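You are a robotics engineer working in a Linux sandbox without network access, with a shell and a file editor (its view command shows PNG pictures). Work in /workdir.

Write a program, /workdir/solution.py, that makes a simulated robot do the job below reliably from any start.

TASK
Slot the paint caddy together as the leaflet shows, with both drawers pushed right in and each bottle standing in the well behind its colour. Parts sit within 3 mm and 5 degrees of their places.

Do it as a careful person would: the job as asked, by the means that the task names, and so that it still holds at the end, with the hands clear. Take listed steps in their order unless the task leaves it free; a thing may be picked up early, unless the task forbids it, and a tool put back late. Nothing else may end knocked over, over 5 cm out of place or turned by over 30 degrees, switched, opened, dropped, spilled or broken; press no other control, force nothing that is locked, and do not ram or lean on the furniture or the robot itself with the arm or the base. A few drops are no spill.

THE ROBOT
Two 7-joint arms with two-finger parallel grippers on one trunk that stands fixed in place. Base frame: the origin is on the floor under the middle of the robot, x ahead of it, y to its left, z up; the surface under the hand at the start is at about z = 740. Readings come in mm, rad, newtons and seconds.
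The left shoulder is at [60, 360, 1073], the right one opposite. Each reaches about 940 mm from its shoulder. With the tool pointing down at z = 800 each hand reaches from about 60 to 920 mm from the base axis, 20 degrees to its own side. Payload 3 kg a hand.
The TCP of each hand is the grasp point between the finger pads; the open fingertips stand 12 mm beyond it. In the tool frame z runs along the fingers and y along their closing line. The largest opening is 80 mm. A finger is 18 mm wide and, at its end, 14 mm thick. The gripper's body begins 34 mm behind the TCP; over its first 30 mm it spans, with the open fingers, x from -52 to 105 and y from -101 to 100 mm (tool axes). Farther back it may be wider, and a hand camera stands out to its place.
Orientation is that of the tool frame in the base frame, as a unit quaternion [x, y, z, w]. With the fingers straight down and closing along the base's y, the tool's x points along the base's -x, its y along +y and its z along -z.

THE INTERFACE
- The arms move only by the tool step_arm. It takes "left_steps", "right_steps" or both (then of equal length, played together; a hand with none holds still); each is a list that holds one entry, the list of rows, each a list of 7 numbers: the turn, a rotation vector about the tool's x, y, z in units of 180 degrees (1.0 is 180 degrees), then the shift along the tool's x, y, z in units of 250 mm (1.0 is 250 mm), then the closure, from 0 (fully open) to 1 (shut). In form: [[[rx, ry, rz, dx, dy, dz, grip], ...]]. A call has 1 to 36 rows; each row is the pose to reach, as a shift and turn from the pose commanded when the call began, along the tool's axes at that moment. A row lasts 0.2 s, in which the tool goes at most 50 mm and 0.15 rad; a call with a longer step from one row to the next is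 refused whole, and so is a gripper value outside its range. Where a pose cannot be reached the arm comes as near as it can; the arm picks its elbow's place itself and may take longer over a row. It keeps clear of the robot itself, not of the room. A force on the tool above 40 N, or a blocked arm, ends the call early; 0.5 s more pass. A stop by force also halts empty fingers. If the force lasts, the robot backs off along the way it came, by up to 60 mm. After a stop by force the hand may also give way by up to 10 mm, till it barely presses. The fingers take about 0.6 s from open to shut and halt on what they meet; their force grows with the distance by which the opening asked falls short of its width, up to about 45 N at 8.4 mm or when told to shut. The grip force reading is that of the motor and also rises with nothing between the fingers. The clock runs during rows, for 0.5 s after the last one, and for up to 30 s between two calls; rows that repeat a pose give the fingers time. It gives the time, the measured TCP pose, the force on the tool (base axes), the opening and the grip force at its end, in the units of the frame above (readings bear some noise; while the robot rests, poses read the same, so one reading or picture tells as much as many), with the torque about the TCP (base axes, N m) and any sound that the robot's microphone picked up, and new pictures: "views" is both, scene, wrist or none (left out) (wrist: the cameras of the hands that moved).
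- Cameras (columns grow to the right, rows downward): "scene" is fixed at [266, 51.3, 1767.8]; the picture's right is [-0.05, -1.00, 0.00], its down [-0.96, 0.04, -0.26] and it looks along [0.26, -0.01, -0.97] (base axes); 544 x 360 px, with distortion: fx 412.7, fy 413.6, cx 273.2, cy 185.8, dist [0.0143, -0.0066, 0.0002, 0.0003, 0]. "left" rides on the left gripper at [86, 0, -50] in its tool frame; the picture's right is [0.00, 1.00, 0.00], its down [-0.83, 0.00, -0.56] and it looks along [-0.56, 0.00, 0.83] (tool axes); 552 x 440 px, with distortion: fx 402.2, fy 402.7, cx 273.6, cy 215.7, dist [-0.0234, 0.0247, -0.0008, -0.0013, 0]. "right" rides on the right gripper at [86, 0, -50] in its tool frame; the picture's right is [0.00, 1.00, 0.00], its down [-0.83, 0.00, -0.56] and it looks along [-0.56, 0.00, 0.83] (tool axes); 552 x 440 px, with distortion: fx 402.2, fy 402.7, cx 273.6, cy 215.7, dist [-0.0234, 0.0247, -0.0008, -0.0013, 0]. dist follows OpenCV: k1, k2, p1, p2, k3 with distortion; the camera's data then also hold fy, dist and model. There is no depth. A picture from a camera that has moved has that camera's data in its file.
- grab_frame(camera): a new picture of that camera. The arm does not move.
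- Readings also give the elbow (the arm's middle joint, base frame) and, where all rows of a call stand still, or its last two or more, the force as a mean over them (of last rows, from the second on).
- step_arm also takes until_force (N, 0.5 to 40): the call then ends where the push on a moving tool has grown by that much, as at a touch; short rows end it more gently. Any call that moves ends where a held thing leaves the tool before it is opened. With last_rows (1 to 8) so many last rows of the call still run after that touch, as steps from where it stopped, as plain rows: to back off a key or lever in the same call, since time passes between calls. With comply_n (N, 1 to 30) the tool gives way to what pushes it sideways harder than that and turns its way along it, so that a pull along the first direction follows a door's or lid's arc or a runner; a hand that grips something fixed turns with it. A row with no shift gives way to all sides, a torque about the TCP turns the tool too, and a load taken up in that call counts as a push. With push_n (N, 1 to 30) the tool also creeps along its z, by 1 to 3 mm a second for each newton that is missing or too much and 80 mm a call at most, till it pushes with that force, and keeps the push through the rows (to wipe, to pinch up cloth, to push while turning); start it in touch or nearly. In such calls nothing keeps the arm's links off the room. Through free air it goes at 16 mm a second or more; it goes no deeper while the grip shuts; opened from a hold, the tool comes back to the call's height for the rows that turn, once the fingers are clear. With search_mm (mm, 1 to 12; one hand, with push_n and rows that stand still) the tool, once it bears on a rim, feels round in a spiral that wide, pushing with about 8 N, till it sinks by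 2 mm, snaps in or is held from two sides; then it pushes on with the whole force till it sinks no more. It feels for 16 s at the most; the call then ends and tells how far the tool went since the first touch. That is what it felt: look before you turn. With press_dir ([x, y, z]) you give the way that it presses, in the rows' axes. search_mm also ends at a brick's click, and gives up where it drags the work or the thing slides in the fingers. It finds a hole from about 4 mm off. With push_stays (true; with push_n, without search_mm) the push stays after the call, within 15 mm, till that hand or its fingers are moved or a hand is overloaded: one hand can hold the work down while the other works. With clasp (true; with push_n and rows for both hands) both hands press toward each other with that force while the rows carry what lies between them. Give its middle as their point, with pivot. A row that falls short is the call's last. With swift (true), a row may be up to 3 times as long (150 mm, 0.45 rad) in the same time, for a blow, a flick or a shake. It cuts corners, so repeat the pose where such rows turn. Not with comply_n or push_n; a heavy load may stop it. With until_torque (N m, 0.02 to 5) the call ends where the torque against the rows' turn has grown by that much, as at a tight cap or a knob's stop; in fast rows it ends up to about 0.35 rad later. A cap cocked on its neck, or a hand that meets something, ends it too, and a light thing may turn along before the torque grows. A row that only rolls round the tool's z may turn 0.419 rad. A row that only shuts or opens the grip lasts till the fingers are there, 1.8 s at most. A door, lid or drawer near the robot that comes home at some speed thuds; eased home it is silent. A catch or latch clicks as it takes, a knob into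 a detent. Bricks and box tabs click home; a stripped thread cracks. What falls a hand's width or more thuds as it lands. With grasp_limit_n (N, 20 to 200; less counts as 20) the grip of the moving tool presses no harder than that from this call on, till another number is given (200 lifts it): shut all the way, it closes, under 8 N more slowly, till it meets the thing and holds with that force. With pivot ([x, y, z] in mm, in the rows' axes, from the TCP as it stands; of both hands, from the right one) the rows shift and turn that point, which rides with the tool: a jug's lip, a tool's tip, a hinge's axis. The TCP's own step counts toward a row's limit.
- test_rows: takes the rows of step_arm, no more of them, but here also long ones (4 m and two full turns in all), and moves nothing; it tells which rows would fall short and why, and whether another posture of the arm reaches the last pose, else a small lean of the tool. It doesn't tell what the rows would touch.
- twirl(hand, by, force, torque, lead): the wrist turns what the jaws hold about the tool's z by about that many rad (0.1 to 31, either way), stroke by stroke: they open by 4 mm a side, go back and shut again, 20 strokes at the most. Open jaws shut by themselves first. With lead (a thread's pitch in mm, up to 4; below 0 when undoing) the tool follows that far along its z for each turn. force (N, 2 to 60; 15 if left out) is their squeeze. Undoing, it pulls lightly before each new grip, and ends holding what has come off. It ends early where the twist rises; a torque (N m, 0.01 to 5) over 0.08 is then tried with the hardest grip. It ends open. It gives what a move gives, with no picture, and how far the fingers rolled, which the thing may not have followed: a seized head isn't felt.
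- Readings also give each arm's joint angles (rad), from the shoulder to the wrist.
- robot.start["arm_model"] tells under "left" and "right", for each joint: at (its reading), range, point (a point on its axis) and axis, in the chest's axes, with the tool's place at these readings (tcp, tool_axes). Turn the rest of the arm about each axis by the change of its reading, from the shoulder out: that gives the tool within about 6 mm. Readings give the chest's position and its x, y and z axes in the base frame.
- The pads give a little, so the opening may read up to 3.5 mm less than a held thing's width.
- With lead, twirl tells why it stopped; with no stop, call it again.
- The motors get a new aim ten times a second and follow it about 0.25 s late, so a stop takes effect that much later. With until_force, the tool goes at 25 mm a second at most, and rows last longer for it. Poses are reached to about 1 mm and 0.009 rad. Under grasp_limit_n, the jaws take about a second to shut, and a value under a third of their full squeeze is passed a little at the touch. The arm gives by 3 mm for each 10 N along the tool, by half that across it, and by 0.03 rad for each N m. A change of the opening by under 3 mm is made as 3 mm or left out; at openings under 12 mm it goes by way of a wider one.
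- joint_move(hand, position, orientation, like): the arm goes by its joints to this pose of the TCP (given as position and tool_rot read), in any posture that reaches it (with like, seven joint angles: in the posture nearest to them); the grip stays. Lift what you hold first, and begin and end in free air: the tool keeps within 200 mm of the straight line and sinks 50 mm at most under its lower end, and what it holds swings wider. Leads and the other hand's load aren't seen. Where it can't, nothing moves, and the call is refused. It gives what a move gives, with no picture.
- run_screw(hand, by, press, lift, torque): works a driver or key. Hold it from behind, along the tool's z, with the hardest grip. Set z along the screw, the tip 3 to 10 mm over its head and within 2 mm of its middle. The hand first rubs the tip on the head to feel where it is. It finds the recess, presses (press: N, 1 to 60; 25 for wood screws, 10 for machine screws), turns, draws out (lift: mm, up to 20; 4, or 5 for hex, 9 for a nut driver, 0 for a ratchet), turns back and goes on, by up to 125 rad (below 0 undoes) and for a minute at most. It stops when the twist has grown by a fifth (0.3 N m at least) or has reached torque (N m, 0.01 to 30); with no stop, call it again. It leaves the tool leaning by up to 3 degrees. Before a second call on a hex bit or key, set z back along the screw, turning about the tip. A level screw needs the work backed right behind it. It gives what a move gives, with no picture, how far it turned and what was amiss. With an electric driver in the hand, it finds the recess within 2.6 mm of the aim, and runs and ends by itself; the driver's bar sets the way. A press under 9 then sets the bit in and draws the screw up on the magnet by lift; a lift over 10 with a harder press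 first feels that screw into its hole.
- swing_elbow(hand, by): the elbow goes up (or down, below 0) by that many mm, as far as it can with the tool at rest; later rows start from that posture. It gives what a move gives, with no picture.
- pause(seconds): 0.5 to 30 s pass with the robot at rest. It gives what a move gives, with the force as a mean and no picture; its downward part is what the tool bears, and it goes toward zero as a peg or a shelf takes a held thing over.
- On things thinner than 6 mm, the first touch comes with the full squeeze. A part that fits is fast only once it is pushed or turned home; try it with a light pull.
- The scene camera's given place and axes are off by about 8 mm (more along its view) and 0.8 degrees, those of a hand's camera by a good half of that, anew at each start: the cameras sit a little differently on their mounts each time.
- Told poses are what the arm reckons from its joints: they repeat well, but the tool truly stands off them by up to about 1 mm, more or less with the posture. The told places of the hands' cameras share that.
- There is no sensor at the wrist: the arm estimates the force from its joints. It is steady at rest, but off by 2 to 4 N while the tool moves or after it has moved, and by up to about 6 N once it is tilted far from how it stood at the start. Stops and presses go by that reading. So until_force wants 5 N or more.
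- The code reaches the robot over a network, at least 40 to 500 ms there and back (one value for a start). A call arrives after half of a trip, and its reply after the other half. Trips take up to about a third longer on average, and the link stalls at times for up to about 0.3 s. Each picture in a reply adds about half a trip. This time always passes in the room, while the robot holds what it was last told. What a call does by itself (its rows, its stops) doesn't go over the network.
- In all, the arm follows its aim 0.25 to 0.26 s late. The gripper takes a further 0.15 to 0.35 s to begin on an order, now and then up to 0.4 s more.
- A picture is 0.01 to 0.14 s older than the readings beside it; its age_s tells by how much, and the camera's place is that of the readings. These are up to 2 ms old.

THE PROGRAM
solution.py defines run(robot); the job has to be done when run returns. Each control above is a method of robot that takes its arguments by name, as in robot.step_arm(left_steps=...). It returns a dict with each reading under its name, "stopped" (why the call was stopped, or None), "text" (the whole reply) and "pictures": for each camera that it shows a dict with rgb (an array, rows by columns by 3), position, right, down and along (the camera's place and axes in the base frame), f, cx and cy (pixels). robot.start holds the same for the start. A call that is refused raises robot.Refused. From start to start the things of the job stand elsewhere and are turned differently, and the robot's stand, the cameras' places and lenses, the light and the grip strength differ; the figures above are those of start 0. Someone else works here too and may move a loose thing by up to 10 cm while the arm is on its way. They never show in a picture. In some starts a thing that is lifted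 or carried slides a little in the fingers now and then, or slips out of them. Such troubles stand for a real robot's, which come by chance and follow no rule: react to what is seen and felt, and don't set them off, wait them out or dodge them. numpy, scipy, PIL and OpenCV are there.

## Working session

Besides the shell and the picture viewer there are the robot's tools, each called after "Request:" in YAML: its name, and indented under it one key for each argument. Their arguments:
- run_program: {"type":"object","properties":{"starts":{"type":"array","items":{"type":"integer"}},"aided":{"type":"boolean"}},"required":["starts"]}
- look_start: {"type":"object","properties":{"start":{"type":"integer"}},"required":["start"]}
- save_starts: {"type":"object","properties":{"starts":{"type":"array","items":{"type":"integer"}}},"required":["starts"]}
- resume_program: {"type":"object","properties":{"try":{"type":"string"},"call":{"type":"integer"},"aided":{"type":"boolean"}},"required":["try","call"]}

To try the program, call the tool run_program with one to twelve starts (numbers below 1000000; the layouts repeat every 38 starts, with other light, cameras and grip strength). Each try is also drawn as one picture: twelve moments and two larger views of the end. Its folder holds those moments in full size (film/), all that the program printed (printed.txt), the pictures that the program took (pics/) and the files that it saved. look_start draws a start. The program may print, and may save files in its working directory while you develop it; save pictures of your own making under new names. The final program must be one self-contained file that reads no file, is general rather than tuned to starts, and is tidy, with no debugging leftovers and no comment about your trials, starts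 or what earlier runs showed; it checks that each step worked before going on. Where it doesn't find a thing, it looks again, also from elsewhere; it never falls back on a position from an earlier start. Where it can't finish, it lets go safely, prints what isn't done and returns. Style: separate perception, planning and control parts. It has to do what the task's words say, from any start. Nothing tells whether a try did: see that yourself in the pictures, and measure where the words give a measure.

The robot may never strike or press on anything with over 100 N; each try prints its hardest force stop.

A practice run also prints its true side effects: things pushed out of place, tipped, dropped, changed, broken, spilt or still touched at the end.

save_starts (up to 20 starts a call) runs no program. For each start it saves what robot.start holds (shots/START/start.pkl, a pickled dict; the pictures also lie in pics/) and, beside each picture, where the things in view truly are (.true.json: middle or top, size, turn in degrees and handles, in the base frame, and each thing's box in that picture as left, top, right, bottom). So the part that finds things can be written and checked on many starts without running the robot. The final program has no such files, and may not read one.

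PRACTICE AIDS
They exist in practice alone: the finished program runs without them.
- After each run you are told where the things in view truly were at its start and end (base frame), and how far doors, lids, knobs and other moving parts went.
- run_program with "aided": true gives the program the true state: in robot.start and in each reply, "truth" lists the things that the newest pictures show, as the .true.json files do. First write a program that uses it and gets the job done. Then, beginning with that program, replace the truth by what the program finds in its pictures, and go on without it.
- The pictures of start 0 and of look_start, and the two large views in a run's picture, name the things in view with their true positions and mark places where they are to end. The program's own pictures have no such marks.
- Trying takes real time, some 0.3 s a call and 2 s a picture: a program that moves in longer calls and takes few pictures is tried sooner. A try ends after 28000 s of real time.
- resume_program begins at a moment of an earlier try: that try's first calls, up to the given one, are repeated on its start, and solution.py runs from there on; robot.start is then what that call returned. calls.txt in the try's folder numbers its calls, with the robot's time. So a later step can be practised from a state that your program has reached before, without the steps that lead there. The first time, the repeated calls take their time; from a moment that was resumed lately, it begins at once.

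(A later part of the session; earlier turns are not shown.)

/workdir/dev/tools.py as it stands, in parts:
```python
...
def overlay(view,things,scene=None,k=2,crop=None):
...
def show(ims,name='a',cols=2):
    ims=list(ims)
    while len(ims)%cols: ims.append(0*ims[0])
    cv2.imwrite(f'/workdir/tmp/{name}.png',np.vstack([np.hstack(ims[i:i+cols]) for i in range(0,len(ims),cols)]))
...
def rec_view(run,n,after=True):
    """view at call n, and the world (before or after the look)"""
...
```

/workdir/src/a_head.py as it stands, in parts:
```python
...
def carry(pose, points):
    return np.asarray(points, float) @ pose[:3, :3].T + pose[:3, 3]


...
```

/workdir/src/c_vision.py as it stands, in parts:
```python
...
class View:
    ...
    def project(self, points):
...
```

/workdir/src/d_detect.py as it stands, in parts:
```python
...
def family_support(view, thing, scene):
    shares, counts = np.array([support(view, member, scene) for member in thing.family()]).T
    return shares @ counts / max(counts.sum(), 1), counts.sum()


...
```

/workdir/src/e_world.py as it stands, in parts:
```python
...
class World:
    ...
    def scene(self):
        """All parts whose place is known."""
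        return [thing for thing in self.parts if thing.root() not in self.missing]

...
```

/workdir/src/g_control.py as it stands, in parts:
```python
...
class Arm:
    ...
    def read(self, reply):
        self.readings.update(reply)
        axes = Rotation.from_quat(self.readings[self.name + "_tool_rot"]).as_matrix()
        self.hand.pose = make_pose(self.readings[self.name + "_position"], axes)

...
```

```bash
cd /workdir && cat src/h_job.py
```

```text
# ======================================================================================
# The job
# ======================================================================================

SHORT_PANEL_PLACES = [shift(x, SLOT_Y, PANEL_LEVEL) @ turn(Z * np.pi / 2) for x in SLOT_X]
BACK_PANEL_PLACE, TOP_PLACE = shift(0, BACK_SLOT_Y, PANEL_LEVEL), shift(z=TOP_LEVEL)
DRAWER_PLACES = [shift(x, DRAWER_Y, BASE_HEIGHT) for x in DRAWER_X]
BOTTLE_PLACES = [shift(x, WELL_Y, TOP_LEVEL + PLATE) for x in WELL_X]
# From a drawer's place: just before its opening, just inside it, and as far in as the fingers can bring it.
DRAWER_OUT, DRAWER_ENTERED, DRAWER_LET_GO = (shift(0, y, 1) for y in (-78, -62, -30))
SURVEY = {"right": ((370, -320, -20), (620, -320, -15), (620, -50, -15)),
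          "left": ((370, 240, -20), (620, 240, -15), (370, -30, -20))}
IN_ITS_PLACE = looseness((3, 3, 3), (2, 2, 2))
PLAY = {"panel": 0.8, "top": 0.7, "bottle": 0.9, "drawer": 0.5}  # how well a part must be lined up
ATTEMPTS = 5


class Job:
    """The steps of the assembly, each with its checks, and what is done when one of them fails."""

    def __init__(self, robot):
        readings = dict(robot.start)
        self.arms = [Arm(robot, name, readings) for name in ("right", "left")]
        self.first_views = [arm.view_of(robot.start) for arm in self.arms]
        self.world = World()
        self.kept_free = []
        self.taken_from = None
        self.sited = False
        self.holder_play = 36.0  # how far the holder may still be shifted

    # ----- moving and looking -----

    def travel(self, arm, pose):
        """Take a hand to a pose, with the other one out of the way."""
        for other in self.arms:
            if other is not arm:
                self.withdraw(other)
        self.go(arm, pose)

    def go(self, arm, pose):
        up, *across, down = plan_travel(arm.reach, arm.aim, pose, arm.boxes(), self.world.obstacles())
        arm.move(up, *across, down, pace=STEADY if arm.held else FAST)

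    def withdraw(self, arm):
        if gap(arm.pose, arm.rest)[0] > 10:
            self.go(arm, arm.rest)

    def above(self, arm, pose):
        """The pose, raised till the hand and its load are well clear of what stands there."""
        return raised(pose, arm.boxes(), max(TRAVEL_LEVEL, self.world.skyline(pose[:3, 3])) + 15)

    def lift(self, arm):
        arm.move(self.above(arm, arm.aim), pace=STEADY)

    def look(self, arm):
        """Take a picture and bring the held part and all else in it up to date. Returns the things seen."""
        view = arm.look()
        if arm.held:
            self.world.track(view, arm.held, in_the_fingers(arm.pose))
        return view, self.world.observe(view)

    def view_point(self, point, distance, heading, pitch=rad(-15)):
        """Go to look at a point with the hand that suits; heading gives the wanted yaw for an arm."""
        arms = [arm for arm in self.arms if arm.held] or self.arms
        plans = [plan_view(arm, self.world, point, distance, heading(arm), pitch) for arm in arms]
        best = np.argmin([cost + (gap(arm.pose, arm.rest)[0] < 10) * 0.5 for arm, (_, cost) in zip(arms, plans)])
        if np.isinf(plans[best][1]):
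            raise Setback("there is no place to look from")
        if not arms[best].held:
            arms[best].set_opening(OPEN)
        self.travel(arms[best], plans[best][0])
        return self.look(arms[best])

    def survey(self, offset=0.0):
        """Look over the whole table from above. Returns the views."""
        views = []
        for arm in self.arms:
            arm.set_opening(OPEN)
            for x, y, pitch in SURVEY[arm.name]:
                pose = tool_pose((x + 70, y + offset, TABLE + 325), 0.0, rad(pitch))
                self.travel(arm, pose)
                views.append(arm.look())
        return views

    def get_bearings(self):
        """Find all parts, learn how the cameras sit on the hands and map the free table."""
        world = self.world
        views = self.survey() + self.first_views
        detect_leaflet(views, world.leaflet)
        world.discover(views, [thing for thing in world.missing if thing.shape is not BOTTLE])
        for arm in self.arms[::-1]:
            own = [view for view in views if view.mount is arm.mount]
            wooden = [thing.pose[:3, 3] for thing in world.standing()] or [np.array([600, 0, TABLE])]
            point = min(wooden, key=lambda p: np.linalg.norm(p[:2] - (560, 100 * arm.reach.side)))
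            for yaw, pitch in ((80, -10), (0, -25), (-40, 10), (-100, -10)):
                heading = arm.reach.azimuth(point) + arm.reach.side * rad(yaw)
                pose, cost = plan_view(arm, world, point, 300, heading, rad(pitch))
                if np.isfinite(cost):
                    self.travel(arm, pose)
                    own.append(arm.look())
                    views.append(own[-1])
            world.calibrate(own)
        world.discover(views[::-1], list(world.missing))
        world.map_mat(views)

    def find_missing(self):
        """Look for what is not where it was: first round there, from several sides, then all over the table."""
        world = self.world
        for thing, (distance, yaw) in itertools.product(list(world.missing), ((330, 0), (400, 70), (400, -70))):
            point = np.r_[thing.pose[:2, 3], TABLE]
            if thing in world.missing and point[:2].any():
                view, _ = self.view_point(point, distance, lambda arm: arm.reach.azimuth(point) + rad(yaw))
                world.discover([view], [thing])
        for offset in (50, -50):
            if world.missing and not any(arm.held for arm in self.arms):
                views = self.survey(offset)
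                for view in views:
                    world.observe(view)
                world.discover(views, list(world.missing))

    def need(self, *things):
        for thing in things:
            if thing.root() in self.world.missing:
                raise Setback(f"the {thing.root().name} is not to be seen")

    # ----- handling -----

    def grip(self, arm, thing, grasp):
        """Close the fingers on a part, after a look from above it and another one from round it."""
        root, planned, boxes = thing.root(), thing.pose, hand_boxes(grasp.opening)
        arm.set_opening(grasp.opening)
        self.travel(arm, self.above(arm, planned @ grasp.pose))
        if root not in self.look(arm)[1]:
            self.world.lose(root)
        target, obstacles = thing.pose @ grasp.pose, self.world.obstacles(thing)
        if root in self.world.missing or gap(planned, thing.pose)[0] > 10:
            raise Setback(f"the {thing.name} has been moved")
        if separation(target[None], boxes, obstacles).min() < 0:
            raise Setback(f"something is in the way of the {thing.name}")
        arm.move(raised(target, boxes), pace=STEADY)
        if not arm.feel(target, 12):
            raise Setback(f"the fingers met something on the way to the {thing.name}")
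        self.look(arm)
        if root in self.world.missing or gap(target, thing.pose @ grasp.pose)[0] > 5:
            raise Setback(f"the {thing.name} has been moved")
        arm.set_opening(0)
        if not grasp.width - 4 < arm.opening < grasp.width + 2.5:
            raise Setback(f"the fingers did not close on the {thing.name}")

    def pick(self, thing, plan):
        thing.pose = plan.source
        self.grip(plan.arm, thing, plan.grasp)
        self.taken_from = (thing.parent, thing.local)
        plan.arm.take(thing, plan.grasp)
        plan.arm.move(shift(z=12) @ plan.arm.aim, pace=GENTLE)
        self.lift(plan.arm)

    def line_up(self, arm, frame, place):
        """Hold a part just short of its place in a frame, as a picture taken there confirms."""
        tolerance = PLAY[arm.held.shape.kind]
        for _ in range(4):
            target = frame.pose @ place
            arm.move(arm.tool_for(target), pace=GENTLE)
            arm.settle(target, tolerance)
            self.look(arm)
            self.need(frame)
            if misfit(arm.held, frame.pose @ place) < tolerance + 0.3:
                return
        arm.settle(frame.pose @ place, tolerance)

    def hover(self, arm, frame, place, vantage=np.eye(4)):
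        """Carry the held part to above its place, and see the frame from there, wherever it has got to."""
        for _ in range(3):
            planned = frame.pose
            self.travel(arm, self.above(arm, arm.tool_for(frame.pose @ vantage @ place)))
            if frame.root() not in self.look(arm)[1]:
                self.world.lose(frame.root())
                self.find_missing()
                self.need(frame)
            target = arm.tool_for(frame.pose @ place)
            if hand_costs(arm, self.world, target[None], arm.grasp.opening, self.world.obstacles())[0] >= BLOCKED + 4:
                break
            if gap(planned, frame.pose)[0] < 10:
                return
        raise Setback(f"the way to the place of the {arm.held.name} is not free")

    def slot_in(self, arm, frame, place):
        """Lower the held part into its slots or its well, and let go once it is down."""
        thing = arm.held
        depth = BLOCK - PLATE if thing.shape is BOTTLE else TAB
        # The top hides what is under it, so it is first held a little beyond the frame.
        beyond = unit((place @ inv(thing.local))[:3, 0] * (-1, -1, 0)) * 55 * (thing.shape is TOP)
        self.hover(arm, frame, place, vantage=shift(*beyond))
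        for _ in range(4):
            self.line_up(arm, frame, shift(z=depth + 5) @ place)
            goal = frame.pose @ place
            arm.feel(shift(z=goal[2, 3] - thing.pose[2, 3] - 0.5) @ arm.aim)
            if thing.pose[2, 3] - goal[2, 3] < depth / 2:
                arm.let_go()
                thing.seat(frame, place)
                self.lift(arm)
                return self.confirm(self.look(arm)[0], thing)
            arm.move(shift(z=6) @ arm.aim, pace=GENTLE)
        raise Setback(f"the {thing.name} does not go in")

    def confirm(self, view, thing):
        """Go on counting a part as seated only if this view, or else one from another side, shows it in its place."""
        place, frame = thing.local, thing.parent
        for side in (90, 50, 130, None):
            there = self.world.track(view, thing, IN_ITS_PLACE)
            (distance, angle), found = gap(thing.local, place), thing.local
            thing.local = place
            if there and distance < 2.2 and angle < rad(4):
                return
            if side is not None:
                view, _ = self.view_point(thing.pose[:3, 3], 230, lambda _: yaw_of(frame.pose) + rad(side))
        thing.local = found
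        self.world.lose(thing)
        raise Setback(f"the {thing.name} is not in its place")

    def set_down(self, arm, goal):
        """Stand the held part on the table."""
        thing = arm.held
        self.travel(arm, self.above(arm, arm.tool_for(goal)))
        self.look(arm)
        arm.move(arm.tool_for(shift(z=12) @ goal), pace=GENTLE)
        arm.feel(arm.tool_for(shift(z=-1) @ goal))
        arm.let_go()
        self.lift(arm)
        if thing not in self.look(arm)[1]:
            self.world.lose(thing)

    def clear_way(self, boxes_at, ignoring, depth=0):
        """Park the first loose part that is in the way of these boxes at these poses. Returns whether one was."""
        world = self.world
        in_way = [t for boxes, poses in boxes_at for t in blockers(world, np.array(poses), boxes, world.obstacles(*ignoring))]
        in_way = [thing for thing in in_way if world.is_loose(thing)]
        if in_way:
            keep_out = [marker(pose, boxes) for boxes, poses in boxes_at for pose in poses]
            self.park(in_way[0], plan_parking(self.arms, world, in_way[0], keep_out + self.kept_free), depth + 1)
        return bool(in_way)

    def is_blocked(self, thing, plan, depth=0):
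        if plan.arm is None or depth > 3:
            raise Setback(f"there is no way to take the {thing.name}")
        poses = [plan.source @ plan.grasp.pose, plan.goal @ plan.grasp.pose]
        return self.clear_way([(hand_boxes(plan.grasp.opening), poses)], [thing], depth)

    def park(self, thing, plan, depth=0):
        if not self.is_blocked(thing, plan, depth):
            self.pick(thing, plan)
            self.set_down(plan.arm, plan.goal)

    def draw_nearer(self, things, onward):
        """Drag one of the things to where the next step becomes possible, or clear the way for that."""
        world = self.world
        limits = [self.holder_play if thing is world.holder else 100 for thing in things]
        plans = [plan_drag(self.arms, world, thing, [d for d in (18, 35, 55, 75, 100) if d <= limit], onward)
                 for thing, limit in zip(things, limits)]
        thing, drag = min(zip(things, plans), key=lambda pair: pair[1].cost)
        if drag.arm is None:
            raise Setback(f"the {things[0].name} is out of reach")
        arm, boxes, planned = drag.arm, hand_boxes(drag.opening), thing.pose
        shifts = [shift(*drag.way[:3, 3] * share) for share in (0, 0.3, 0.65, 1)]
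        if self.clear_way([(boxes, shifts @ drag.start), (thing.shape.boxes, shifts[1:] @ planned)], thing.family()):
            return
        arm.set_opening(drag.opening)
        self.travel(arm, self.above(arm, drag.start))
        self.look(arm)
        if thing in world.missing or gap(planned, thing.pose)[0] > 10:
            raise Setback(f"the {thing.name} has been moved")
        start = thing.pose @ inv(planned) @ drag.start
        if not arm.feel(start, 10):
            raise Setback(f"the fingers met something on the way behind the {thing.name}")
        distance = np.linalg.norm(drag.way[:3, 3])
        arm.feel(shift(*drag.way[:3, 3] * (1 + 5 / distance)) @ start, 20)
        thing.pose = drag.way @ thing.pose
        self.holder_play -= distance * (thing is world.holder)
        arm.move(shift(*-6 * unit(drag.way[:3, 3])) @ arm.aim, pace=GENTLE)
        self.lift(arm)
        if thing not in self.look(arm)[1]:
            world.lose(thing)

    def fetch(self, things, places, costs=0.0):
        """Pick up one of the things in a way that suits one of the places. Returns the arm and that place."""
        world = self.world

        def direct(thing):
            goals = world.base.pose @ np.array(places)
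            return plan_transfers(self.arms, world, thing, [thing.pose], goals, FITTING_GRASPS[thing.shape], costs)[0]

        def by_stages(thing):
            if thing.shape not in MOVING_GRASPS:
                return Transfer(np.inf)
            return plan_parking(self.arms, world, thing, self.kept_free, world.base.pose @ np.array(places))

        for _ in range(10):
            self.find_missing()
            known = [thing for thing in things if thing.root() not in world.missing]
            self.need(world.base, *(known or things))
            thing, plan = min(((thing, direct(thing)) for thing in known), key=lambda pair: pair[1].cost)
            staged = by_stages(thing) if plan.cost > 5 else Transfer(np.inf)
            if staged.cost + 2 < plan.cost:
                self.park(thing, staged)
            elif plan.arm is None:
                self.draw_nearer([thing.root(), world.base], lambda: min(direct(thing).cost, by_stages(thing).cost + 4))
            elif not self.is_blocked(thing, plan):
                place = inv(world.base.pose) @ plan.goal
                self.pick(thing, plan)
                return plan.arm, place
        raise Setback(f"the way to the {things[0].name} does not get free")

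    # ----- the leaflet's steps -----

    def unfitted(self, things):
        return [thing for thing in things if thing.parent is not self.world.base]

    def empty(self, places):
        taken = [thing.local for thing in self.world.base.children]
        return [place for place in places if all(gap(place, pose)[0] > 10 for pose in taken)]

    def fit_part(self, things, places, costs=0.0):
        arm, place = self.fetch(self.unfitted(things), places, costs)
        self.slot_in(arm, self.world.base, place)

    def fit_short_panel(self):
        places = self.empty(SHORT_PANEL_PLACES)
        self.fit_part(self.world.panels[:3], places, [abs(place[0, 3]) / 130 for place in places])

    def site_base(self):
        """Slide the base, by the panel that stands in it, to where both hands can work on it from the front."""
        world, base = self.world, self.world.base
        for _ in range(10):
            self.find_missing()
            self.need(base)
            handle = base.children[0]
            slide = plan_slide(self.arms, world, handle)
            site = base.pose if slide.arm is None else slide.path[-1]
            self.kept_free = [marker(site, WORK_SPACE.boxes)]
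            if slide.arm is None:
                self.sited = True
                return
            hands = slide.path @ handle.local @ slide.grasp.pose
            swept = [(BASE.boxes + [[-4], [4]], slide.path[2:]), (hand_boxes(slide.grasp.opening), hands)]
            if not self.clear_way(swept + [(WORK_SPACE.boxes, [site])], base.family()):
                arm = slide.arm
                self.grip(arm, handle, slide.grasp)
                hold = inv(slide.path[0]) @ shift(z=0.7) @ arm.aim
                rows = [pose for leg in zip(slide.path, slide.path[1:]) for pose in arm.reach.line(*(leg @ hold), (15, 0.1))]
                grip = inv(base.pose) @ arm.pose
                arm.follow(rows)
                base.pose = arm.pose @ inv(grip)
                arm.set_opening(slide.grasp.opening)
                self.lift(arm)
                if base not in self.look(arm)[1]:
                    world.lose(base)

    def enter_drawer(self):
        """Carry a drawer to an empty opening and slide it in as far as the fingers can go with it."""
        base, places = self.world.base, self.empty(DRAWER_PLACES)
        arm, place = self.fetch(self.unfitted(self.world.drawers), [place @ DRAWER_OUT for place in places])
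        drawer, place = arm.held, place @ inv(DRAWER_OUT)
        self.hover(arm, base, place @ DRAWER_OUT, vantage=shift(0, 25, 110))
        arm.move(arm.tool_for(base.pose @ shift(0, -8, 110) @ place @ DRAWER_OUT),
                 arm.tool_for(base.pose @ shift(0, -8, 0) @ place @ DRAWER_OUT), pace=STEADY)
        for _ in range(4):
            self.line_up(arm, base, place @ DRAWER_OUT)
            before, start = base.pose, arm.aim
            hold = inv(DRAWER_OUT) @ inv(before @ place) @ start
            went = arm.feel(before @ place @ DRAWER_ENTERED @ hold)
            self.look(arm)
            if went and gap(before, base.pose)[0] < 2 and arm.feel(before @ place @ DRAWER_LET_GO @ hold):
                arm.let_go()
                drawer.seat(base, place @ DRAWER_LET_GO @ shift(z=-1))
                arm.move(before @ shift(y=-8) @ inv(before) @ arm.aim, pace=GENTLE)
                return self.lift(arm)
            arm.move(start, pace=GENTLE)
        raise Setback("the drawer does not go in")

    def push_drawer(self, drawer):
        """Push a drawer home with the shut fingers, and see from the front that it is."""
        world, base = self.world, self.world.base
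        place = min(DRAWER_PLACES, key=lambda p: gap(p, drawer.local)[0])
        stroke = np.array([pushing_pose(place[0, 3], y) for y in (DRAWER_Y - 33 - 42, DRAWER_Y - 33 + 3)])
        self.need(base)
        while self.clear_way([(hand_boxes(0), base.pose @ stroke)], base.family()):
            self.find_missing()
        arm = min(self.arms, key=lambda a: a.reach.strain(base.pose @ stroke).max() + 2 * (gap(a.pose, a.rest)[0] < 10))
        arm.set_opening(0)
        self.travel(arm, raised(base.pose @ stroke[0], arm.boxes(), TRAVEL_LEVEL + 50))
        self.look(arm)
        self.need(base)
        start, end = base.pose @ stroke
        arm.move(raised(start, arm.boxes()), pace=STEADY)
        if arm.feel(start, 12):
            arm.feel(end, 12)
            arm.move(start, pace=GENTLE)
        self.lift(arm)
        drawer.local = place
        self.check_drawer(self.view_front(), drawer)

    def view_front(self):
        base = self.world.base
        view, seen = self.view_point(carry(base.pose, (0, -30, 45)), 230, lambda _: yaw_of(base.pose) + np.pi / 2, rad(5))
        if base not in seen:
            self.world.lose(base)
            self.need(base)
        return view

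    def check_drawer(self, view, drawer):
        front = drawer_front(view, self.world.base, drawer.local[0, 3])
        if front is None or front < DRAWER_Y - 33 - 2.7:
            drawer.local = drawer.local @ shift(y=-20)
            raise Setback("the drawer is not right in")

    def fit_drawer(self):
        sticking_out = [d for d in self.world.drawers if d.parent is self.world.base and d.local[1, 3] < DRAWER_Y - 1]
        if not sticking_out:
            self.enter_drawer()
            return self.fit_drawer()
        self.push_drawer(sticking_out[0])

    def fit_bottle(self, bottle):
        for _ in range(3):
            if self.world.well_colours() is None:
                self.view_front()
        colours = self.world.well_colours()
        if colours is None:
            raise Setback("the colours before the wells are not clear")
        self.fit_part([bottle], [BOTTLE_PLACES[colours.index(bottle.colour)]])

    # ----- the whole -----

    def recover(self):
        """After a setback: put back what is still held, open the hands and raise them."""
        for arm in self.arms:
            if arm.held and not arm.has_hold():
                thing = arm.held
                self.world.lose(thing)
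                thing.pose = make_pose(np.r_[thing.pose[:2, 3], TABLE])
            if arm.held:
                self.lift(arm)
                frame, place = self.taken_from
                self.set_down(arm, place) if frame is None else self.slot_in(arm, frame, place)
            if arm.opening < arm.asked_opening - 1 or arm.asked_opening == 0:
                arm.set_opening(arm.opening + 16)
            self.lift(arm)

    def steps_left(self):
        """The steps that are still to do, in the leaflet's order, each with its name."""
        world = self.world
        short, back, top = world.panels[:3], world.panels[3:], [world.top]
        steps = [("first short panel", len(self.unfitted(short)) < 3, self.fit_short_panel),
                 ("placing of the base", self.sited, self.site_base),
                 ("second short panel", len(self.unfitted(short)) < 2, self.fit_short_panel),
                 ("third short panel", not self.unfitted(short), self.fit_short_panel),
                 ("back panel", not self.unfitted(back), partial(self.fit_part, back, [BACK_PANEL_PLACE])),
                 ("top", not self.unfitted(top), partial(self.fit_part, top, [TOP_PLACE]))]
        drawers_in = sum(drawer.parent is world.base and drawer.local[1, 3] > DRAWER_Y - 1 for drawer in world.drawers)
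        steps += [(name, drawers_in > k, self.fit_drawer) for k, name in enumerate(("first drawer", "second drawer"))]
        steps += [(b.name, b.parent is world.base, partial(self.fit_bottle, b)) for b in world.bottles[::-1]]
        return [(name, step) for name, done, step in steps if not done]

    def run(self):
        self.get_bearings()
        tries = Counter()
        while left := self.steps_left():
            name, step = left[0]
            tries[name] += 1
            if tries[name] > ATTEMPTS:
                print("Not done:", ", ".join(name for name, _ in left))
                break
            try:
                if tries[name] > 1:
                    self.recover()
                step()
            except Setback as setback:
                print(f"{name}: {setback}")
        for arm in self.arms:
            self.withdraw(arm)


def run(robot):
    Job(robot).run()
```

```bash
cd /workdir && cat dev/hooks.py dev/build.py dev/lg.sh dev/tools.py dev/fake.py
```

```text
# ---- dev hooks ----
import pickle, sys, time, traceback, base64, zlib
np.set_printoptions(precision=2, suppress=True, linewidth=200)
RESUME = None
_LOG = open('log.txt', 'w'); _N = [0]; _T = [0.0]; _VIEWS = []; _JOB = [None]; _TRUTH = []
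def log(*a):
    _LOG.write(f'{_N[0]:4d} {_T[0]:6.1f} ' + ' '.join(map(str, a)) + '\n'); _LOG.flush()
def chain():
    f = sys._getframe(2); out = []
    while f and f.f_code.co_name != 'run':
        n = f.f_code.co_name
        if not n.startswith('_') and n not in ('<lambda>', 'follow', '<listcomp>', '<genexpr>'): out.append(n)
        f = f.f_back
    return '>'.join(out[::-1][-4:])
class _Proxy:
    def __init__(s, r): s.r = r; s.start = r.start; s.Refused = r.Refused
    def __getattr__(s, name):
        f = getattr(s.r, name)
        def _call(**k):
            rep = f(**k); _N[0] += 1; _T[0] = rep.get('t', _T[0])
            h = k.get('camera') or k.get('hand') or ('left' if 'left_steps' in k else 'right')
            if h == 'scene': h = 'left'
            if name != 'grab_frame':
                rows = len(k[h + '_steps'][0]) if h + '_steps' in k else name
                snd = [v for kk, v in rep.items() if 'sound' in kk and v]
                log(h[0], chain(), rows, np.round(rep[h + '_position'], 1).tolist(), 'F', np.round(rep[h + '_contact_force']).astype(int).tolist(), 'w', rep[h + '_grip_width'], (rep['stopped'] or '')[:16]+(rep['stopped'] or '')[30:70], *snd)
            if 'truth' in rep: _TRUTH.append((_N[0], rep['truth']))
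            return rep
        return _call
def _snap(w): return [(k, t.pose.copy()) for k, t in enumerate(w.parts) if t in w.scene()]
_look0 = Arm.look
def _look(a):
    v = _look0(a)
    _VIEWS.append([a.name, f'{_N[0]} {chain()}', _N[0], v.told, v.tool, v.opening, v.focal, v.centre, v.distortion, a.mount.error.copy(), a.mount.cast, _snap(_JOB[0].world), None, _state(_JOB[0])])
    return v
Arm.look = _look
_jl0 = Job.look
def _jl(s, arm, *a, **k):
    before = {t: t.pose for t in s.world.scene()}; loc = arm.held.local if arm.held else None; c0 = time.process_time()
    out = _jl0(s, arm, *a, **k); _VIEWS[-1][12] = _snap(s.world)
    msg = [f'{t.name}:{gap(before[t], t.pose)[0]:.1f}/{np.degrees(gap(before[t], t.pose)[1]):.1f}' if t in before else f'{t.name}:FOUND{t.pose[:2, 3].round()}' for t in out[1]]
    if arm.held and loc is not None:
        d = inv(arm.pose) @ arm.held.pose @ inv(loc); msg.append(f'HELD {arm.held.name} d={arm.held.local[:3, 3] - loc[:3, 3]} r={np.degrees(twist(d))} sup={np.round(family_support(out[0], arm.held, s.world.scene()), 2)}')
    log(arm.name[0], 'LOOK', chain(), *msg, 'missing ' + str([t.name for t in s.world.missing]) if s.world.missing else '', f'cpu{time.process_time() - c0:.1f}')
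    return out
Job.look = _jl
_tr0 = World.track
def _tr(w, view, thing, prior, *a, **k):
    p0 = thing.pose; out = _tr0(w, view, thing, prior, *a, **k)
    if sys._getframe(1).f_code.co_name in ('confirm', 'inspect'):
        d = inv(p0) @ thing.pose; log('CONFIRM', thing.name, out, d[:3, 3], np.degrees(twist(d)), np.round(family_support(view, thing, w.scene()), 2))
    return out
World.track = _tr
_df0 = drawer_front
def drawer_front(*a):
    out = _df0(*a); log('FRONT', out); return out
_sb0 = Setback.__init__
def _sb(s, *a):
    log('SETBACK', chain(), *a); Exception.__init__(s, *a)
Setback.__init__ = _sb
def _state(j):
    w = j.world; hands = [a.hand for a in j.arms]; allp = w.parts + hands
    idx = lambda t: None if t is None else allp.index(t)
    return dict(parts=[(idx(t.parent), t.local.copy(), [idx(c) for c in t.children]) for t in allp], missing=[idx(t) for t in w.missing], bare=np.packbits(w.bare), votes=w.dot_votes.copy(),
        leaf=(w.leaflet.pose, w.leaflet.shape.boxes[0][:, 0]), arms=[(a.mount.error.copy(), a.mount.cast, a.aim, a.asked_opening, a.grasp and vars(a.grasp)) for a in j.arms],
        kept=[m.pose for m in j.kept_free], taken=j.taken_from and (idx(j.taken_from[0]), j.taken_from[1]), plain={k: v for k, v in vars(j).items() if isinstance(v, (bool, float, int))})
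def _restore(j, st):
    w = j.world; allp = w.parts + [a.hand for a in j.arms]
    for t, (p, loc, ch) in zip(allp, st['parts']):
        t.parent = None if p is None else allp[p]; t.children = [allp[c] for c in ch]
        if t in w.parts: t.local = loc
    w.missing = [allp[k] for k in st['missing']]; w.bare = np.unpackbits(st['bare'])[:w.bare.size].reshape(w.bare.shape).astype(bool); w.dot_votes = st['votes']
    w.leaflet.pose = st['leaf'][0]; w.leaflet.shape = leaflet_shape(tuple(st['leaf'][1]))
    for a, (e, c, aim, op, g) in zip(j.arms, st['arms']): a.mount.error, a.mount.cast, a.aim, a.asked_opening, a.grasp = e, c, aim, op, g and Grasp(**g)
    j.kept_free = [marker(p, WORK_SPACE.boxes) for p in st['kept']]; j.taken_from = st['taken'] and (None if st['taken'][0] is None else allp[st['taken'][0]], st['taken'][1]); vars(j).update(st['plain'])
_STATES = {}
def _mark(name):
    f0 = getattr(Job, name)
    def _f(s, *a, **k):
        _STATES[_N[0]] = _state(s); log('=====', name); return f0(s, *a, **k)
    setattr(Job, name, _f)
for _name in ('fit_part', 'site_base', 'fit_drawer', 'recover', 'inspect'):
    if hasattr(Job, _name): _mark(_name)
_gb0 = Job.get_bearings
def _gb(s):
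    if RESUME:
        _N[0] = RESUME[0]; return _restore(s, pickle.loads(zlib.decompress(base64.b64decode(RESUME[1]))))
    _gb0(s)
    for a in s.arms: log('MOUNT', a.name, a.mount.error[:3], np.degrees(a.mount.error[3:]))
    for t in s.world.standing(): log('AT', t.name, t.pose[:3, 3], np.degrees(yaw_of(t.pose)).round(1))
    log('LEAF', s.world.leaflet.pose[:2, 3], s.world.leaflet.shape.boxes[0][:, 0])
Job.get_bearings = _gb
def run(robot):
    p = _Proxy(robot)
    if RESUME: p.start = {**pickle.loads(zlib.decompress(base64.b64decode(RESUME[2]))), **{k: v for k, v in robot.start.items() if k != 'pictures'}}; Arm.view_of0 = Arm.view_of; Arm.view_of = lambda s, r: Arm.view_of0(s, r) if 'pictures' in r else None
    job = _JOB[0] = Job(p)
    try:
        if 'TEST' in globals(): TEST(job)
        else: job.run()
    except Exception:
        log(traceback.format_exc()); print(traceback.format_exc()[-600:])
    finally:
        for t in job.world.scene(): log('END', t.name, t.parent and t.parent.name, t.pose[:3, 3], np.degrees(yaw_of(t.pose)).round(1))
        pickle.dump(dict(views=_VIEWS, states=_STATES, truth=_TRUTH, static={k: p.start[k] for k in ('arm_model', 'chest position', 'chest axes')}), open('rec.pkl', 'wb'))
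# build.py [run call [extra.py]] : dev build, optionally resuming
import sys,glob,pickle,base64,zlib
src=''.join(open(f).read() for f in sorted(glob.glob('/workdir/src/*.py'))); hooks=open('/workdir/dev/hooks.py').read()
a=[x for x in sys.argv[1:] if not x.endswith('.py')]; extra=''.join(open(x).read() for x in sys.argv[1:] if x.endswith('.py'))
if a:
    rec=pickle.load(open(glob.glob(f'/workdir/runs/{a[0]}*')[0]+'/rec.pkl','rb')); n=int(a[1]); enc=lambda o:base64.b64encode(zlib.compress(pickle.dumps(o)))
    st=rec['states'].get(n) or [v[13] for v in rec['views'] if v[2]==n][0]
    hooks=hooks.replace('RESUME = None',f'RESUME = ({n},{enc(st)},{enc(rec["static"])})')
open('/workdir/solution.py','w').write(src+hooks+extra)
#!/bin/bash
# lg.sh run [regex] : short log
grep -E "${2:-LOOK|CONFIRM|SETBACK|====|feel|FRONT|Error}" /workdir/runs/$1*/log.txt | sed -E 's/fit_short_panel>|fit_part>|fetch>|fit_drawer>|fit_bottle>| cpu0\.[0-9]|panel //g; s/stopped in row ([0-9]+).*/STOP\1/; s/  +/ /g' | cut -c1-${3:-200}
import glob,pickle,json,sys,os,time
exec(''.join(open(f).read() for f in sorted(glob.glob('/workdir/src/*.py'))))
np.set_printoptions(precision=2,suppress=True,linewidth=160)
def toolpose(r,h): return make_pose(r[h+'_position'],Rotation.from_quat(r[h+'_tool_rot']).as_matrix())
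def old_views(run,mounts):
    out=[]
    for p in pickle.load(open(f'/workdir/runs/{run}/shots.pkl','rb')):
        h=p['hand']; v=View(p,mounts[h],toolpose(p['reading'],h),p['reading'][h+'_grip_width']); v.hand=h; v.tag=p['tag']; out.append(v)
    return out
def true_things(lst):
    out=[]
    for t in lst:
        n=t['name']; c=t['centre']; y=rad(t['yaw'])
        for key,sh,z in (('caddy base',BASE,740),('caddy top',TOP,740),('drawer',DRAWER,740),('holder',HOLDER,740),('wash',BOTTLE,740),('short',SHORT_PANEL,778),('back panel',BACK_PANEL,778)):
            if key in n: out.append(Thing(n,sh,flat_pose(c[0],c[1],y,z)))
    return out
def overlay(view,things,scene=None,k=2,crop=None):
    im=cv2.resize(view.rgb.astype(np.uint8)[...,::-1],None,fx=k,fy=k,interpolation=cv2.INTER_CUBIC)
    for t in things:
        P,N,f,w,lit=find_edges(view,t,scene or things,1.0)
        if not len(P): continue
        for u,ff,ww,l in zip(view.project(P),f,w,lit):
            col=(0,0,255) if ww<.1 or abs(ff)>1.2 else (0,255,0) if l else (255,255,0)
            cv2.circle(im,tuple(np.round(((u+.5)*k-.5)*16).astype(int)),16,col,-1,cv2.LINE_AA,4)
    return im[::-1,::-1]
def show(ims,name='a',cols=2):
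    ims=list(ims)
    while len(ims)%cols: ims.append(0*ims[0])
    cv2.imwrite(f'/workdir/tmp/{name}.png',np.vstack([np.hstack(ims[i:i+cols]) for i in range(0,len(ims),cols)]))
def desc(t): return '%s %s yaw %.2f tilt %s'%(t.name,t.pose[:3,3],np.degrees(yaw_of(t.pose)),np.degrees(t.pose[:2,2]))

def load_views(run,mounts=None):
    mounts=mounts or {'left':Mount(),'right':Mount()}; out=[]
    for rec in pickle.load(open(f'/workdir/runs/{run}/views.pkl','rb')):
        h,tag,rgb,told,tool,opening,focal,centre,dist=rec[:9]
        if rgb.ndim==1: rgb=cv2.imdecode(rgb,1)
        v=View.__new__(View); v.rgb=rgb.astype(np.float32); v.told,v.tool,v.opening,v.focal,v.centre,v.distortion=told,tool,opening,focal,centre,dist
        v.mount=mounts[h]; v.error=np.zeros(6); v.memo={}; v.hand=h; v.tag=tag; v.extra=rec[9:]; out.append(v)
    return out
def start_truth(i):
    tt={}
    for c in ('scene','left','right'):
        for t in json.load(open(f'/workdir/shots/{i%38}/pics/000_{c}.true.json'))['things']: tt[t['name'],tuple(t['centre'])]=t
    return list(tt.values())
class FakeArm:
    def __init__(s,name,st):
        s.name=name; s.reach=Reach(st['arm_model'][name],make_pose(st['chest position']))
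ST0=pickle.load(open('/workdir/shots/0/start.pkl','rb'))
def true_world(i):
    tt=start_truth(i); w=World(); T=true_things(tt); w.missing=[]
    by=lambda sh:[t for t in T if t.shape is sh]
    ok=len(by(HOLDER))==1 and len(by(BASE))==1 and len(by(TOP))==1 and len(by(DRAWER))==2 and len(by(BOTTLE))==3
    for mine,sh in (([w.holder],HOLDER),([w.base],BASE),([w.top],TOP),(w.drawers,DRAWER)):
        for k,m in enumerate(mine):
            if k<len(by(sh)): m.pose=by(sh)[k].pose
            else: w.missing.append(m)
    for b in w.bottles:
        c=[t for t in by(BOTTLE) if b.colour in t.name]
        if c: b.pose=c[0].pose
        else: w.missing.append(b)
    dx,dy=DXY[i%38]
    lx,lyaw=LEAF[i%38]; w.leaflet.pose=leaflet_pose(lx,10+dy,lyaw); w.leaflet.shape=leaflet_shape((-240,240))
    w.bare=(FLOOR_PLAN[...,0]>max(250+dx,280))&(FLOOR_PLAN[...,0]<lx)&(FLOOR_PLAN[...,1]>-500+dy)&(FLOOR_PLAN[...,1]<390+dy)
    return w,ok
DXY={}
for i in range(38):
    for t in start_truth(i):
        for n,c in (('clamp bar',(680,475)),('pink mould half',(580,510)),('model barrel',(475,-615)),('figurine',(565,-605)),('model altar',(655,-610)),('sealed casting stone tub',(950,355))):
            if t['name']==n: DXY[i]=(t['centre'][0]-c[0],t['centre'][1]-c[1])
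    DXY.setdefault(i,(50,0))

if os.path.exists('/workdir/tmp/leaf.pkl'): LEAF,DXY=pickle.load(open('/workdir/tmp/leaf.pkl','rb'))
def draw(w,title='',k=.5):
    im=np.full((400,560,3),255,np.uint8); px=lambda P:np.c_[280-P[:,1]*k,(1100-P[:,0])*k].round().astype(np.int32)
    im[tuple(px(FLOOR_PLAN[w.bare]).T[::-1].clip(0,[[399],[559]]))]=200
    for s in (1,-1): cv2.circle(im,tuple(px(np.array([[60,360*s,0]]))[0].tolist()),int(800*k),(255,150,0),1)
    for t in w.scene()+[w.leaflet]:
        col={'red':(0,0,255),'green':(0,160,0),'blue':(255,0,0)}.get(t.colour,(0,0,0))
        for b in t.shape.boxes[:1] if t.shape in (BOTTLE,) else t.shape.boxes:
            P=carry(t.pose,corners([b])); P=P[P[:,2]<900] if t is w.leaflet else P
            cv2.polylines(im,[cv2.convexHull(px(P))],True,col,1)
        if t.shape in (BASE,TOP,DRAWER): cv2.circle(im,tuple(px(carry(t.pose,[[0,-38,0]]))[0].tolist()),3,(255,0,255),-1)
    cv2.putText(im,title,(5,20),0,.6,(0,0,0)); return im[30:370,60:500] if not title else cv2.putText(im[30:370,60:500].copy(),title,(5,20),0,.6,(0,0,0))

import functools
@functools.cache
def rec_of(run):
    run=sorted(glob.glob(f'/workdir/runs/{run}*'))[-1]; return run,pickle.load(open(run+'/rec.pkl','rb'))
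def rec_view(run,n,after=True):
    """view at call n, and the world (before or after the look)"""
    path,rec=rec_of(run); r=[v for v in rec['views'] if v[2]==n][0]
    h,tag,_,told,tool,opening,focal,centre,dist,err,cast,s0,s1,st=r
    v=View.__new__(View); pics=[f for f in sorted(glob.glob(f'{path}/pics/*.png'),key=lambda f:int(os.path.basename(f).split('_')[0])) if 'scene' not in f and not os.path.basename(f).startswith('000')]; pics=pics[len(pics)-len(rec['views']):]
    f=pics[[x[2] for x in rec['views']].index(n)]; assert h in f; v.rgb=cv2.imread(f)[...,::-1].astype(np.float32)
    v.told,v.tool,v.opening,v.focal,v.centre,v.distortion=told,tool,opening,focal,centre,dist
    v.mount=Mount(); v.mount.error=err; v.mount.cast=cast; v.error=np.zeros(6); v.memo={}; v.hand=h; v.tag=tag
    w=World(); hands=[Thing('right hand',None),Thing('left hand',None)]; allp=w.parts+hands
    for t,(p,loc,ch) in zip(allp,st['parts']): t.parent=None if p is None else allp[p]; t.children=[allp[c] for c in ch]; t.local=loc
    w.missing=[allp[k] for k in st['missing']]; w.bare=np.unpackbits(st['bare'])[:w.bare.size].reshape(w.bare.shape).astype(bool)
    w.leaflet.pose=st['leaf'][0]; w.leaflet.shape=leaflet_shape(tuple(st['leaf'][1])); w.dot_votes=st['votes']
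    if after and s1:
        for k,p in sorted(s1,key=lambda kp:w.parts[kp[0]].parent is not None): w.parts[k].pose=p
        w.missing=[t for k,t in enumerate(w.parts) if t.parent is None and k not in dict(s1)]
    return v,w
# offline kinematic stand-in: perfect perception, checks paths for collisions and reach
exec(open('/workdir/dev/tools.py').read())
def play(i,verbose=False,edit=None):
    w,ok=true_world(i); log=[]; worst=[]
    if edit: edit(w)
    class R: start=ST0
    Arm.view_of=lambda s,r:None
    job=Job(R); job.world=w; w.dot_votes=np.eye(3)*3; job.get_bearings=lambda:None
    rows=[0]
    def follow(a,poses,**o):
        if not len(poses): return True
        P=np.array(poses); rows[0]+=len(P)+3
        if np.isinf(a.reach.strain(P)).any():
            st=a.reach.posture(P); log.append(f'!reach({st[0].min():.2f},{st[0].max():.3f},{np.degrees(abs(st[1]).max()):.0f})')
        if a.asked_opening>0 or not near(a): a.readings[a.name+'_grip_width']=a.asked_opening if not a.held else a.opening
        else: a.readings[a.name+'_grip_width']=near(a)
        obs=w.obstacles()
        if a.opening>0 and a.asked_opening==0 and not a.held: obs=[t for t in obs if t.root() is not w.base and gap(t.pose,a.pose)[0]>70]
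        if a.asked_opening==0 and not a.held and len(P)>5 and a.opening>0: obs=w.obstacles(*w.base.family())
        if a.opening==0: obs=[t for t in obs if t.shape is not DRAWER or t.parent is None]
        S=separation(P,hand_boxes(a.opening),obs).min(0)
        if a.held:
            ob2=[t for t in obs if t.root() not in (w.base,w.holder)]
            S=np.r_[S,separation(P@a.held.local,a.held.shape.boxes,ob2).min(0)]; obs=obs+ob2
        if S.min()<0 and sys._getframe(1).f_code.co_name!='site_base' and not (sys._getframe(2).f_code.co_name=='draw_nearer' and o.get('until_force')==20): log.append(f'!hit({obs[S.argmin()].name},{S.min():.0f})')
        a.hand.pose=a.aim=P[-1]; return True
    def near(a):
        if a.held: return a.grasp.width
        return getattr(a,'want',0)
    Arm.follow=follow; Arm.look=lambda a:None
    World.observe=lambda s,v:s.standing(); World.track=lambda *a,**k:True
    g0=job.grip
    def grip(arm,thing,grasp):
        arm.want=grasp.width; g0(arm,thing,grasp); arm.want=0
        log.append(f'{thing.name[:2]}:{arm.name[0]}{round(np.degrees(np.arccos(np.clip(-grasp.pose[2,2],-1,1)))) or ""}')
    job.grip=grip
    d0=job.draw_nearer
    def dn(th,on):
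        b=[t.pose for t in th]; d0(th,on); log.extend(f'DRAG-{t.name[:6]}{gap(p,t.pose)[0]:.0f}' for t,p in zip(th,b) if gap(p,t.pose)[0]>1)
    job.draw_nearer=dn
    s0=job.set_down
    def sd(arm,goal): log[-1]+='P'; s0(arm,goal)
    job.set_down=sd
    globals()['drawer_front']=lambda *a:-36
    globals()['print']=lambda *a:log.append('<'+' '.join(map(str,a))+'>')
    t0=time.time(); job.run(); del globals()['print']
    out=[]; [out.append(l) for l in log if not out or l!=out[-1] or l[0] not in '!<']
    print(i,'(%d,%d,%d)'%(*w.base.pose[:2,3],np.degrees(yaw_of(w.base.pose))),' '.join(out),'%.0fs %ds'%(time.time()-t0,rows[0]*.2))
    return w
if __name__=='__main__':
    for i in map(int,sys.argv[1:]) if sys.argv[1:] else range(38): play(i)
```

```bash
cd /workdir && cat dev/e10.py dev/e9.py dev/e11.py dev/e8.py dev/drops.py dev/ov.py; ls runs; ls runs/019_11* | head -30
```

```text
exec(open('/workdir/dev/e9.py').read().split("if __name__")[0])
sel=sys.argv[1:]; ims=[]; worlds={}
for idx,(name,k,calls,rec) in enumerate(drops()):
    vs=[rec_view(name,c,False)[0] for c in calls]; w=rec_view(name,calls[0],False)[1]; t=w.parts[k]
    found=worlds.setdefault(name,{})
    if sel and t.shape.kind not in sel and str(idx) not in sel: continue
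    DEBUG=str(idx) in sel
    for kk,p in found.items():
        if w.parts[kk] in w.missing and kk!=k: w.parts[kk].pose=p; w.missing.remove(w.parts[kk])
    key={'panel':t.name.split()[0],'bottle':t.colour,'drawer':'drawer','top':'caddy top'}[t.shape.kind]
    t0=time.time(); sh=detect_in_space(vs,t,w.scene(),t.pose[:3,3],w.room)
    if sh>.6: found[k]=t.pose
    c=carry(t.pose,(t.shape.corners.min(0)+t.shape.corners.max(0))/2)
    T=[x for n,tt in rec['truth'] if n in calls for x in tt if key in x['name']]
    T=min(T,key=lambda x:np.linalg.norm(np.array(x['centre'])-c))
    print(idx,name[4:],t.name,'share %.2f'%sh,c.round(),np.degrees(np.arccos(t.pose[2,2])).round(),'true',T['centre'],T['tilt'],'err %.1f'%np.linalg.norm(c-T['centre']),'%.1fs'%(time.time()-t0),flush=True)
    for v in vs:
        im=overlay(v,[t],w.scene()+[t],k=2); u=(np.array([552,440])-v.project(c))*2; x,y=np.clip(u-180,0,[1104-360,880-360]).astype(int); ims.append(cv2.putText(cv2.resize(im[y:y+360,x:x+360],(260,260),interpolation=cv2.INTER_AREA),str(idx),(4,14),0,.5,(0,255,255)))
show(ims[:36],cols=6 if len(ims)>3 else 3)
exec(open('/workdir/dev/tools.py').read())
def drops():
    for run in sorted(glob.glob('/workdir/runs/018_*')):
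        name=os.path.basename(run); path,rec=rec_of(name); V=[v for v in rec['views'] if 'DROP' in v[1]]
        for i in range(0,len(V)-2,3):
            yield name,int(V[i][1].split()[-1]),[v[2] for v in V[i:i+3]],rec
if __name__=='__main__':
  for name,k,calls,rec in drops():
    v,w=rec_view(name,calls[0],False); t=w.parts[k]
    key={'panel':t.name.split()[0],'bottle':t.colour,'drawer':'drawer','top':'caddy top'}[t.shape.kind]
    T=[x for n,tt in rec['truth'] if n in calls for x in tt if key in x['name']]
    T=min(T,key=lambda x:np.linalg.norm(np.array(x['centre'][:2])-t.pose[:2,3])) if T else None
    print(name,k,t.name,calls,t.pose[:2,3].round(),T and (T['centre'],T['yaw'],T['tilt']),[m.name for m in w.missing])
# true pose of the held part in the tool frame at each look, against the estimate
exec(open('/workdir/dev/tools.py').read())
for path in sorted(glob.glob(f'/workdir/runs/{sys.argv[1]}*')):
    run=os.path.basename(path); rec=rec_of(run)[1]; truth=dict(rec['truth']); last=None
    for r in rec['views']:
        st=r[13]; held=[k for k,(p,_,_) in enumerate(st['parts'][:12]) if p is not None and p>=12]
        if not held or r[12] is None or r[2] not in truth: last=None; continue
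        k=held[0]; t=World().parts[k]; pose=dict(r[12])[k]; c=carry(pose,(t.shape.corners.min(0)+t.shape.corners.max(0))/2)
        key={'panel':t.name.split()[0],'bottle':t.colour,'drawer':'drawer','top':'caddy top'}[t.shape.kind]
        T=[x for x in truth[r[2]] if key in x['name']]
        if not T: continue
        T=min(T,key=lambda x:np.linalg.norm(np.array(x['centre'])-c)); e=(c-T['centre'])@r[4][:3,:3]; tilt=np.degrees(np.arccos(abs(pose[2,2])))
        own=carry(inv(r[4]),T['centre']); moved=0 if last is None else np.linalg.norm(own-last); last=own
        if np.abs(e).max()>2 or abs(tilt-min(T['tilt'],180-T['tilt']))>2.5 or moved>2 or min(T['tilt'],180-T['tilt'])>2: print(run[4:],r[1][:4],r[1][-22:],t.name,'err',e.round(1),'tilt',tilt.round(1),T['tilt'],'moved',round(moved,1),'lean',np.degrees(np.arccos(-r[4][2,2])).round())
exec(open('/workdir/dev/tools.py').read())
run=sys.argv[1]; path,rec=rec_of(run)
for n in map(int,sys.argv[3:]):
    T=[t for k,t in rec['truth'] if k==n][0]; v,w=rec_view(run,n)
    print(n,'mine',[(t.name,t.pose[:3,3].round(1).tolist(),np.degrees(yaw_of(t.pose)).round(1).item(),np.degrees(t.pose[:2,2]).round(1).tolist()) for t in w.scene() if any(k in t.name for k in sys.argv[2].split(','))])
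    print('   true',[(t['name'][-9:],t['centre'],t['yaw'],t['tilt']) for t in T if any(k in t['name'] for k in sys.argv[2].split(','))])

def TEST(job):
    job.get_bearings(); w = job.world; rng = np.random.default_rng(int(w.base.pose[0, 3] * 10))
    order = [w.panels[k] for k in rng.permutation(4)] + w.drawers[:1] + w.bottles + [w.top]
    for thing in order:
        try:
            if thing.root() in w.missing: continue
            plan = plan_transfers(job.arms, w, thing, [thing.pose], [thing.pose], FITTING_GRASPS[thing.shape])[0]
            if plan.arm is None or plan.cost > 5: continue
            arm = plan.arm; thing.pose = plan.source
            job.grip(arm, thing, plan.grasp); arm.take(thing, plan.grasp)
            arm.move(shift(z=12) @ arm.aim, pace=GENTLE)
            a = rng.uniform(0, 6.3); r = rng.uniform(2, 6)
            tilt = turn(np.r_[rng.normal(size=2), 0] * (0.02 if thing.shape.kind == 'panel' else 0.15))
            arm.move(shift(r * np.cos(a), r * np.sin(a), rng.uniform(35, 75)) @ arm.aim @ tilt, pace=STEADY)
            arm.let_go(); w.lose(thing); log('DROP', w.parts.index(thing), thing.name); job.lift(arm)
            point = np.r_[thing.pose[:2, 3], TABLE]; thing.pose = shift(*point)
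            for distance, yaw in ((330, 0), (330, 70), (330, -70)):
                arms = [plan_view(a, w, point, distance, a.reach.azimuth(point) + rad(yaw), rad(-15)) for a in job.arms]
                k = int(np.argmin([c + (a is not arm) for a, (_, c) in zip(job.arms, arms)])); job.arms[k].set_opening(OPEN)
                job.travel(job.arms[k], arms[k][0]); job.arms[k].look(); _VIEWS[-1][1] += f' DROP {w.parts.index(thing)}'
        except Setback:
            for a in job.arms:
                if a.held: w.lose(a.held)
                a.set_opening(max(a.opening, 24)); job.lift(a)
# ov.py run call [call...] : overlays into tmp/a.png
exec(open('/workdir/dev/tools.py').read())
ns=sys.argv[2:]; k=2 if len(ns)<=1 else 1.4 if len(ns)<=2 else 1; ims=[]
for n in ns:
    v,w=rec_view(sys.argv[1],abs(int(n)),int(n)>0); im=overlay(v,w.scene(),k=k).copy(); cv2.putText(im,v.tag,(4,14),0,.45,(0,255,255)); ims.append(im)
show(ims,cols=min(len(ims),2 if len(ims)<5 else 3))
003_start1
004_start0
005_start0
006_start0
007_start0
008_start0
009_start0
009_start6
009_start9
010_start6
011_start0
012_start0
013_start0
014_start0
015_start0
016_start0
017_start1
017_start2
017_start3
017_start4
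018_start0
018_start10
018_start5
018_start7
018_start8
019_start11
019_start12
019_start13
019_start14
019_start15
019_start16
019_start17
019_start18ls: cannot access 'runs/019_11*': No such file or directory
```

```bash
cd /workdir && python dev/e11.py 019_start16 | grep bottle | head -20; dev/lg.sh 019_start16 "HELD.*bottle" 170 | head -24
```

```text
start16 256  art>slot_in>hover>look green bottle err [ 1.8 -0.1 -3. ] tilt 6.8 0 moved 0 lean 15.0
start16 258  t>slot_in>line_up>look green bottle err [ 1.7 -0.3 -3.1] tilt 0.6 7 moved 0.6 lean 8.0
 240 398.1 r LOOK slot_in>hover base:1.6/1.0 green bottle:0.2/0.0 HELD blue bottle d=[ 0. 0. -0.] r=[ 0. 0. -0.] sup=[ 0.94 54. ] 
 242 399.5 r LOOK slot_in>line_up base:0.1/0.0 green bottle:0.1/0.0 HELD blue bottle d=[ 0. -0. 0.] r=[ 0. -0. -0.] sup=[ 0.87 53. ] 
 256 422.8 r LOOK slot_in>hover base:0.9/0.1 red bottle:0.5/0.0 HELD green bottle d=[-1.52 0.23 -2.34] r=[-0.18 -6.85 0.03] sup=[ 0.88 58. ] 
 258 425.7 r LOOK slot_in>line_up base:0.3/0.0 HELD green bottle d=[ 0.02 -0.11 -0.26] r=[-0.01 -0.68 0. ] sup=[ 0.93 58. ] 
 272 451.9 r LOOK slot_in>hover holder:0.8/0.1 base:1.3/0.1 HELD red bottle d=[-0.41 -0.02 -0.11] r=[-0.07 -0.2 -0.02] sup=[ 0.98 56. ] 
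 275 455.6 r LOOK slot_in>line_up holder:0.6/0.1 base:0.3/0.1 HELD red bottle d=[-0.03 -0.07 -0.25] r=[ 0.01 -0.32 0. ] sup=[ 1. 56.] 
```

```bash
cd /workdir && cat > tmp/v.py <<'E'
exec(open('/workdir/dev/tools.py').read())
ims=[]
for run,n in (('019_start16',240),('019_start16',256),('019_start16',272)):
    v,w=rec_view(run,n,False); b=[t for t in w.bottles if t.parent and 'hand' in t.parent.name][0]
    b.parent.pose=v.tool
    im=overlay(v,[b],w.scene()+[b],k=2); c=(np.array([552,440])-v.project(carry(b.pose,(0,0,45))))*2; x,y=np.clip(c-230,0,[1104-460,880-460]).astype(int)
    ims.append(im[y:y+460,x:x+460]); print(family_support(v,b,[b]))
show(ims,cols=3)
E
python tmp/v.py
```

```text
(np.float64(0.9444444444444444), np.float64(54.0))
(np.float64(0.7833333333333333), np.float64(60.0))
(np.float64(0.9821428571428571), np.float64(56.0))
```

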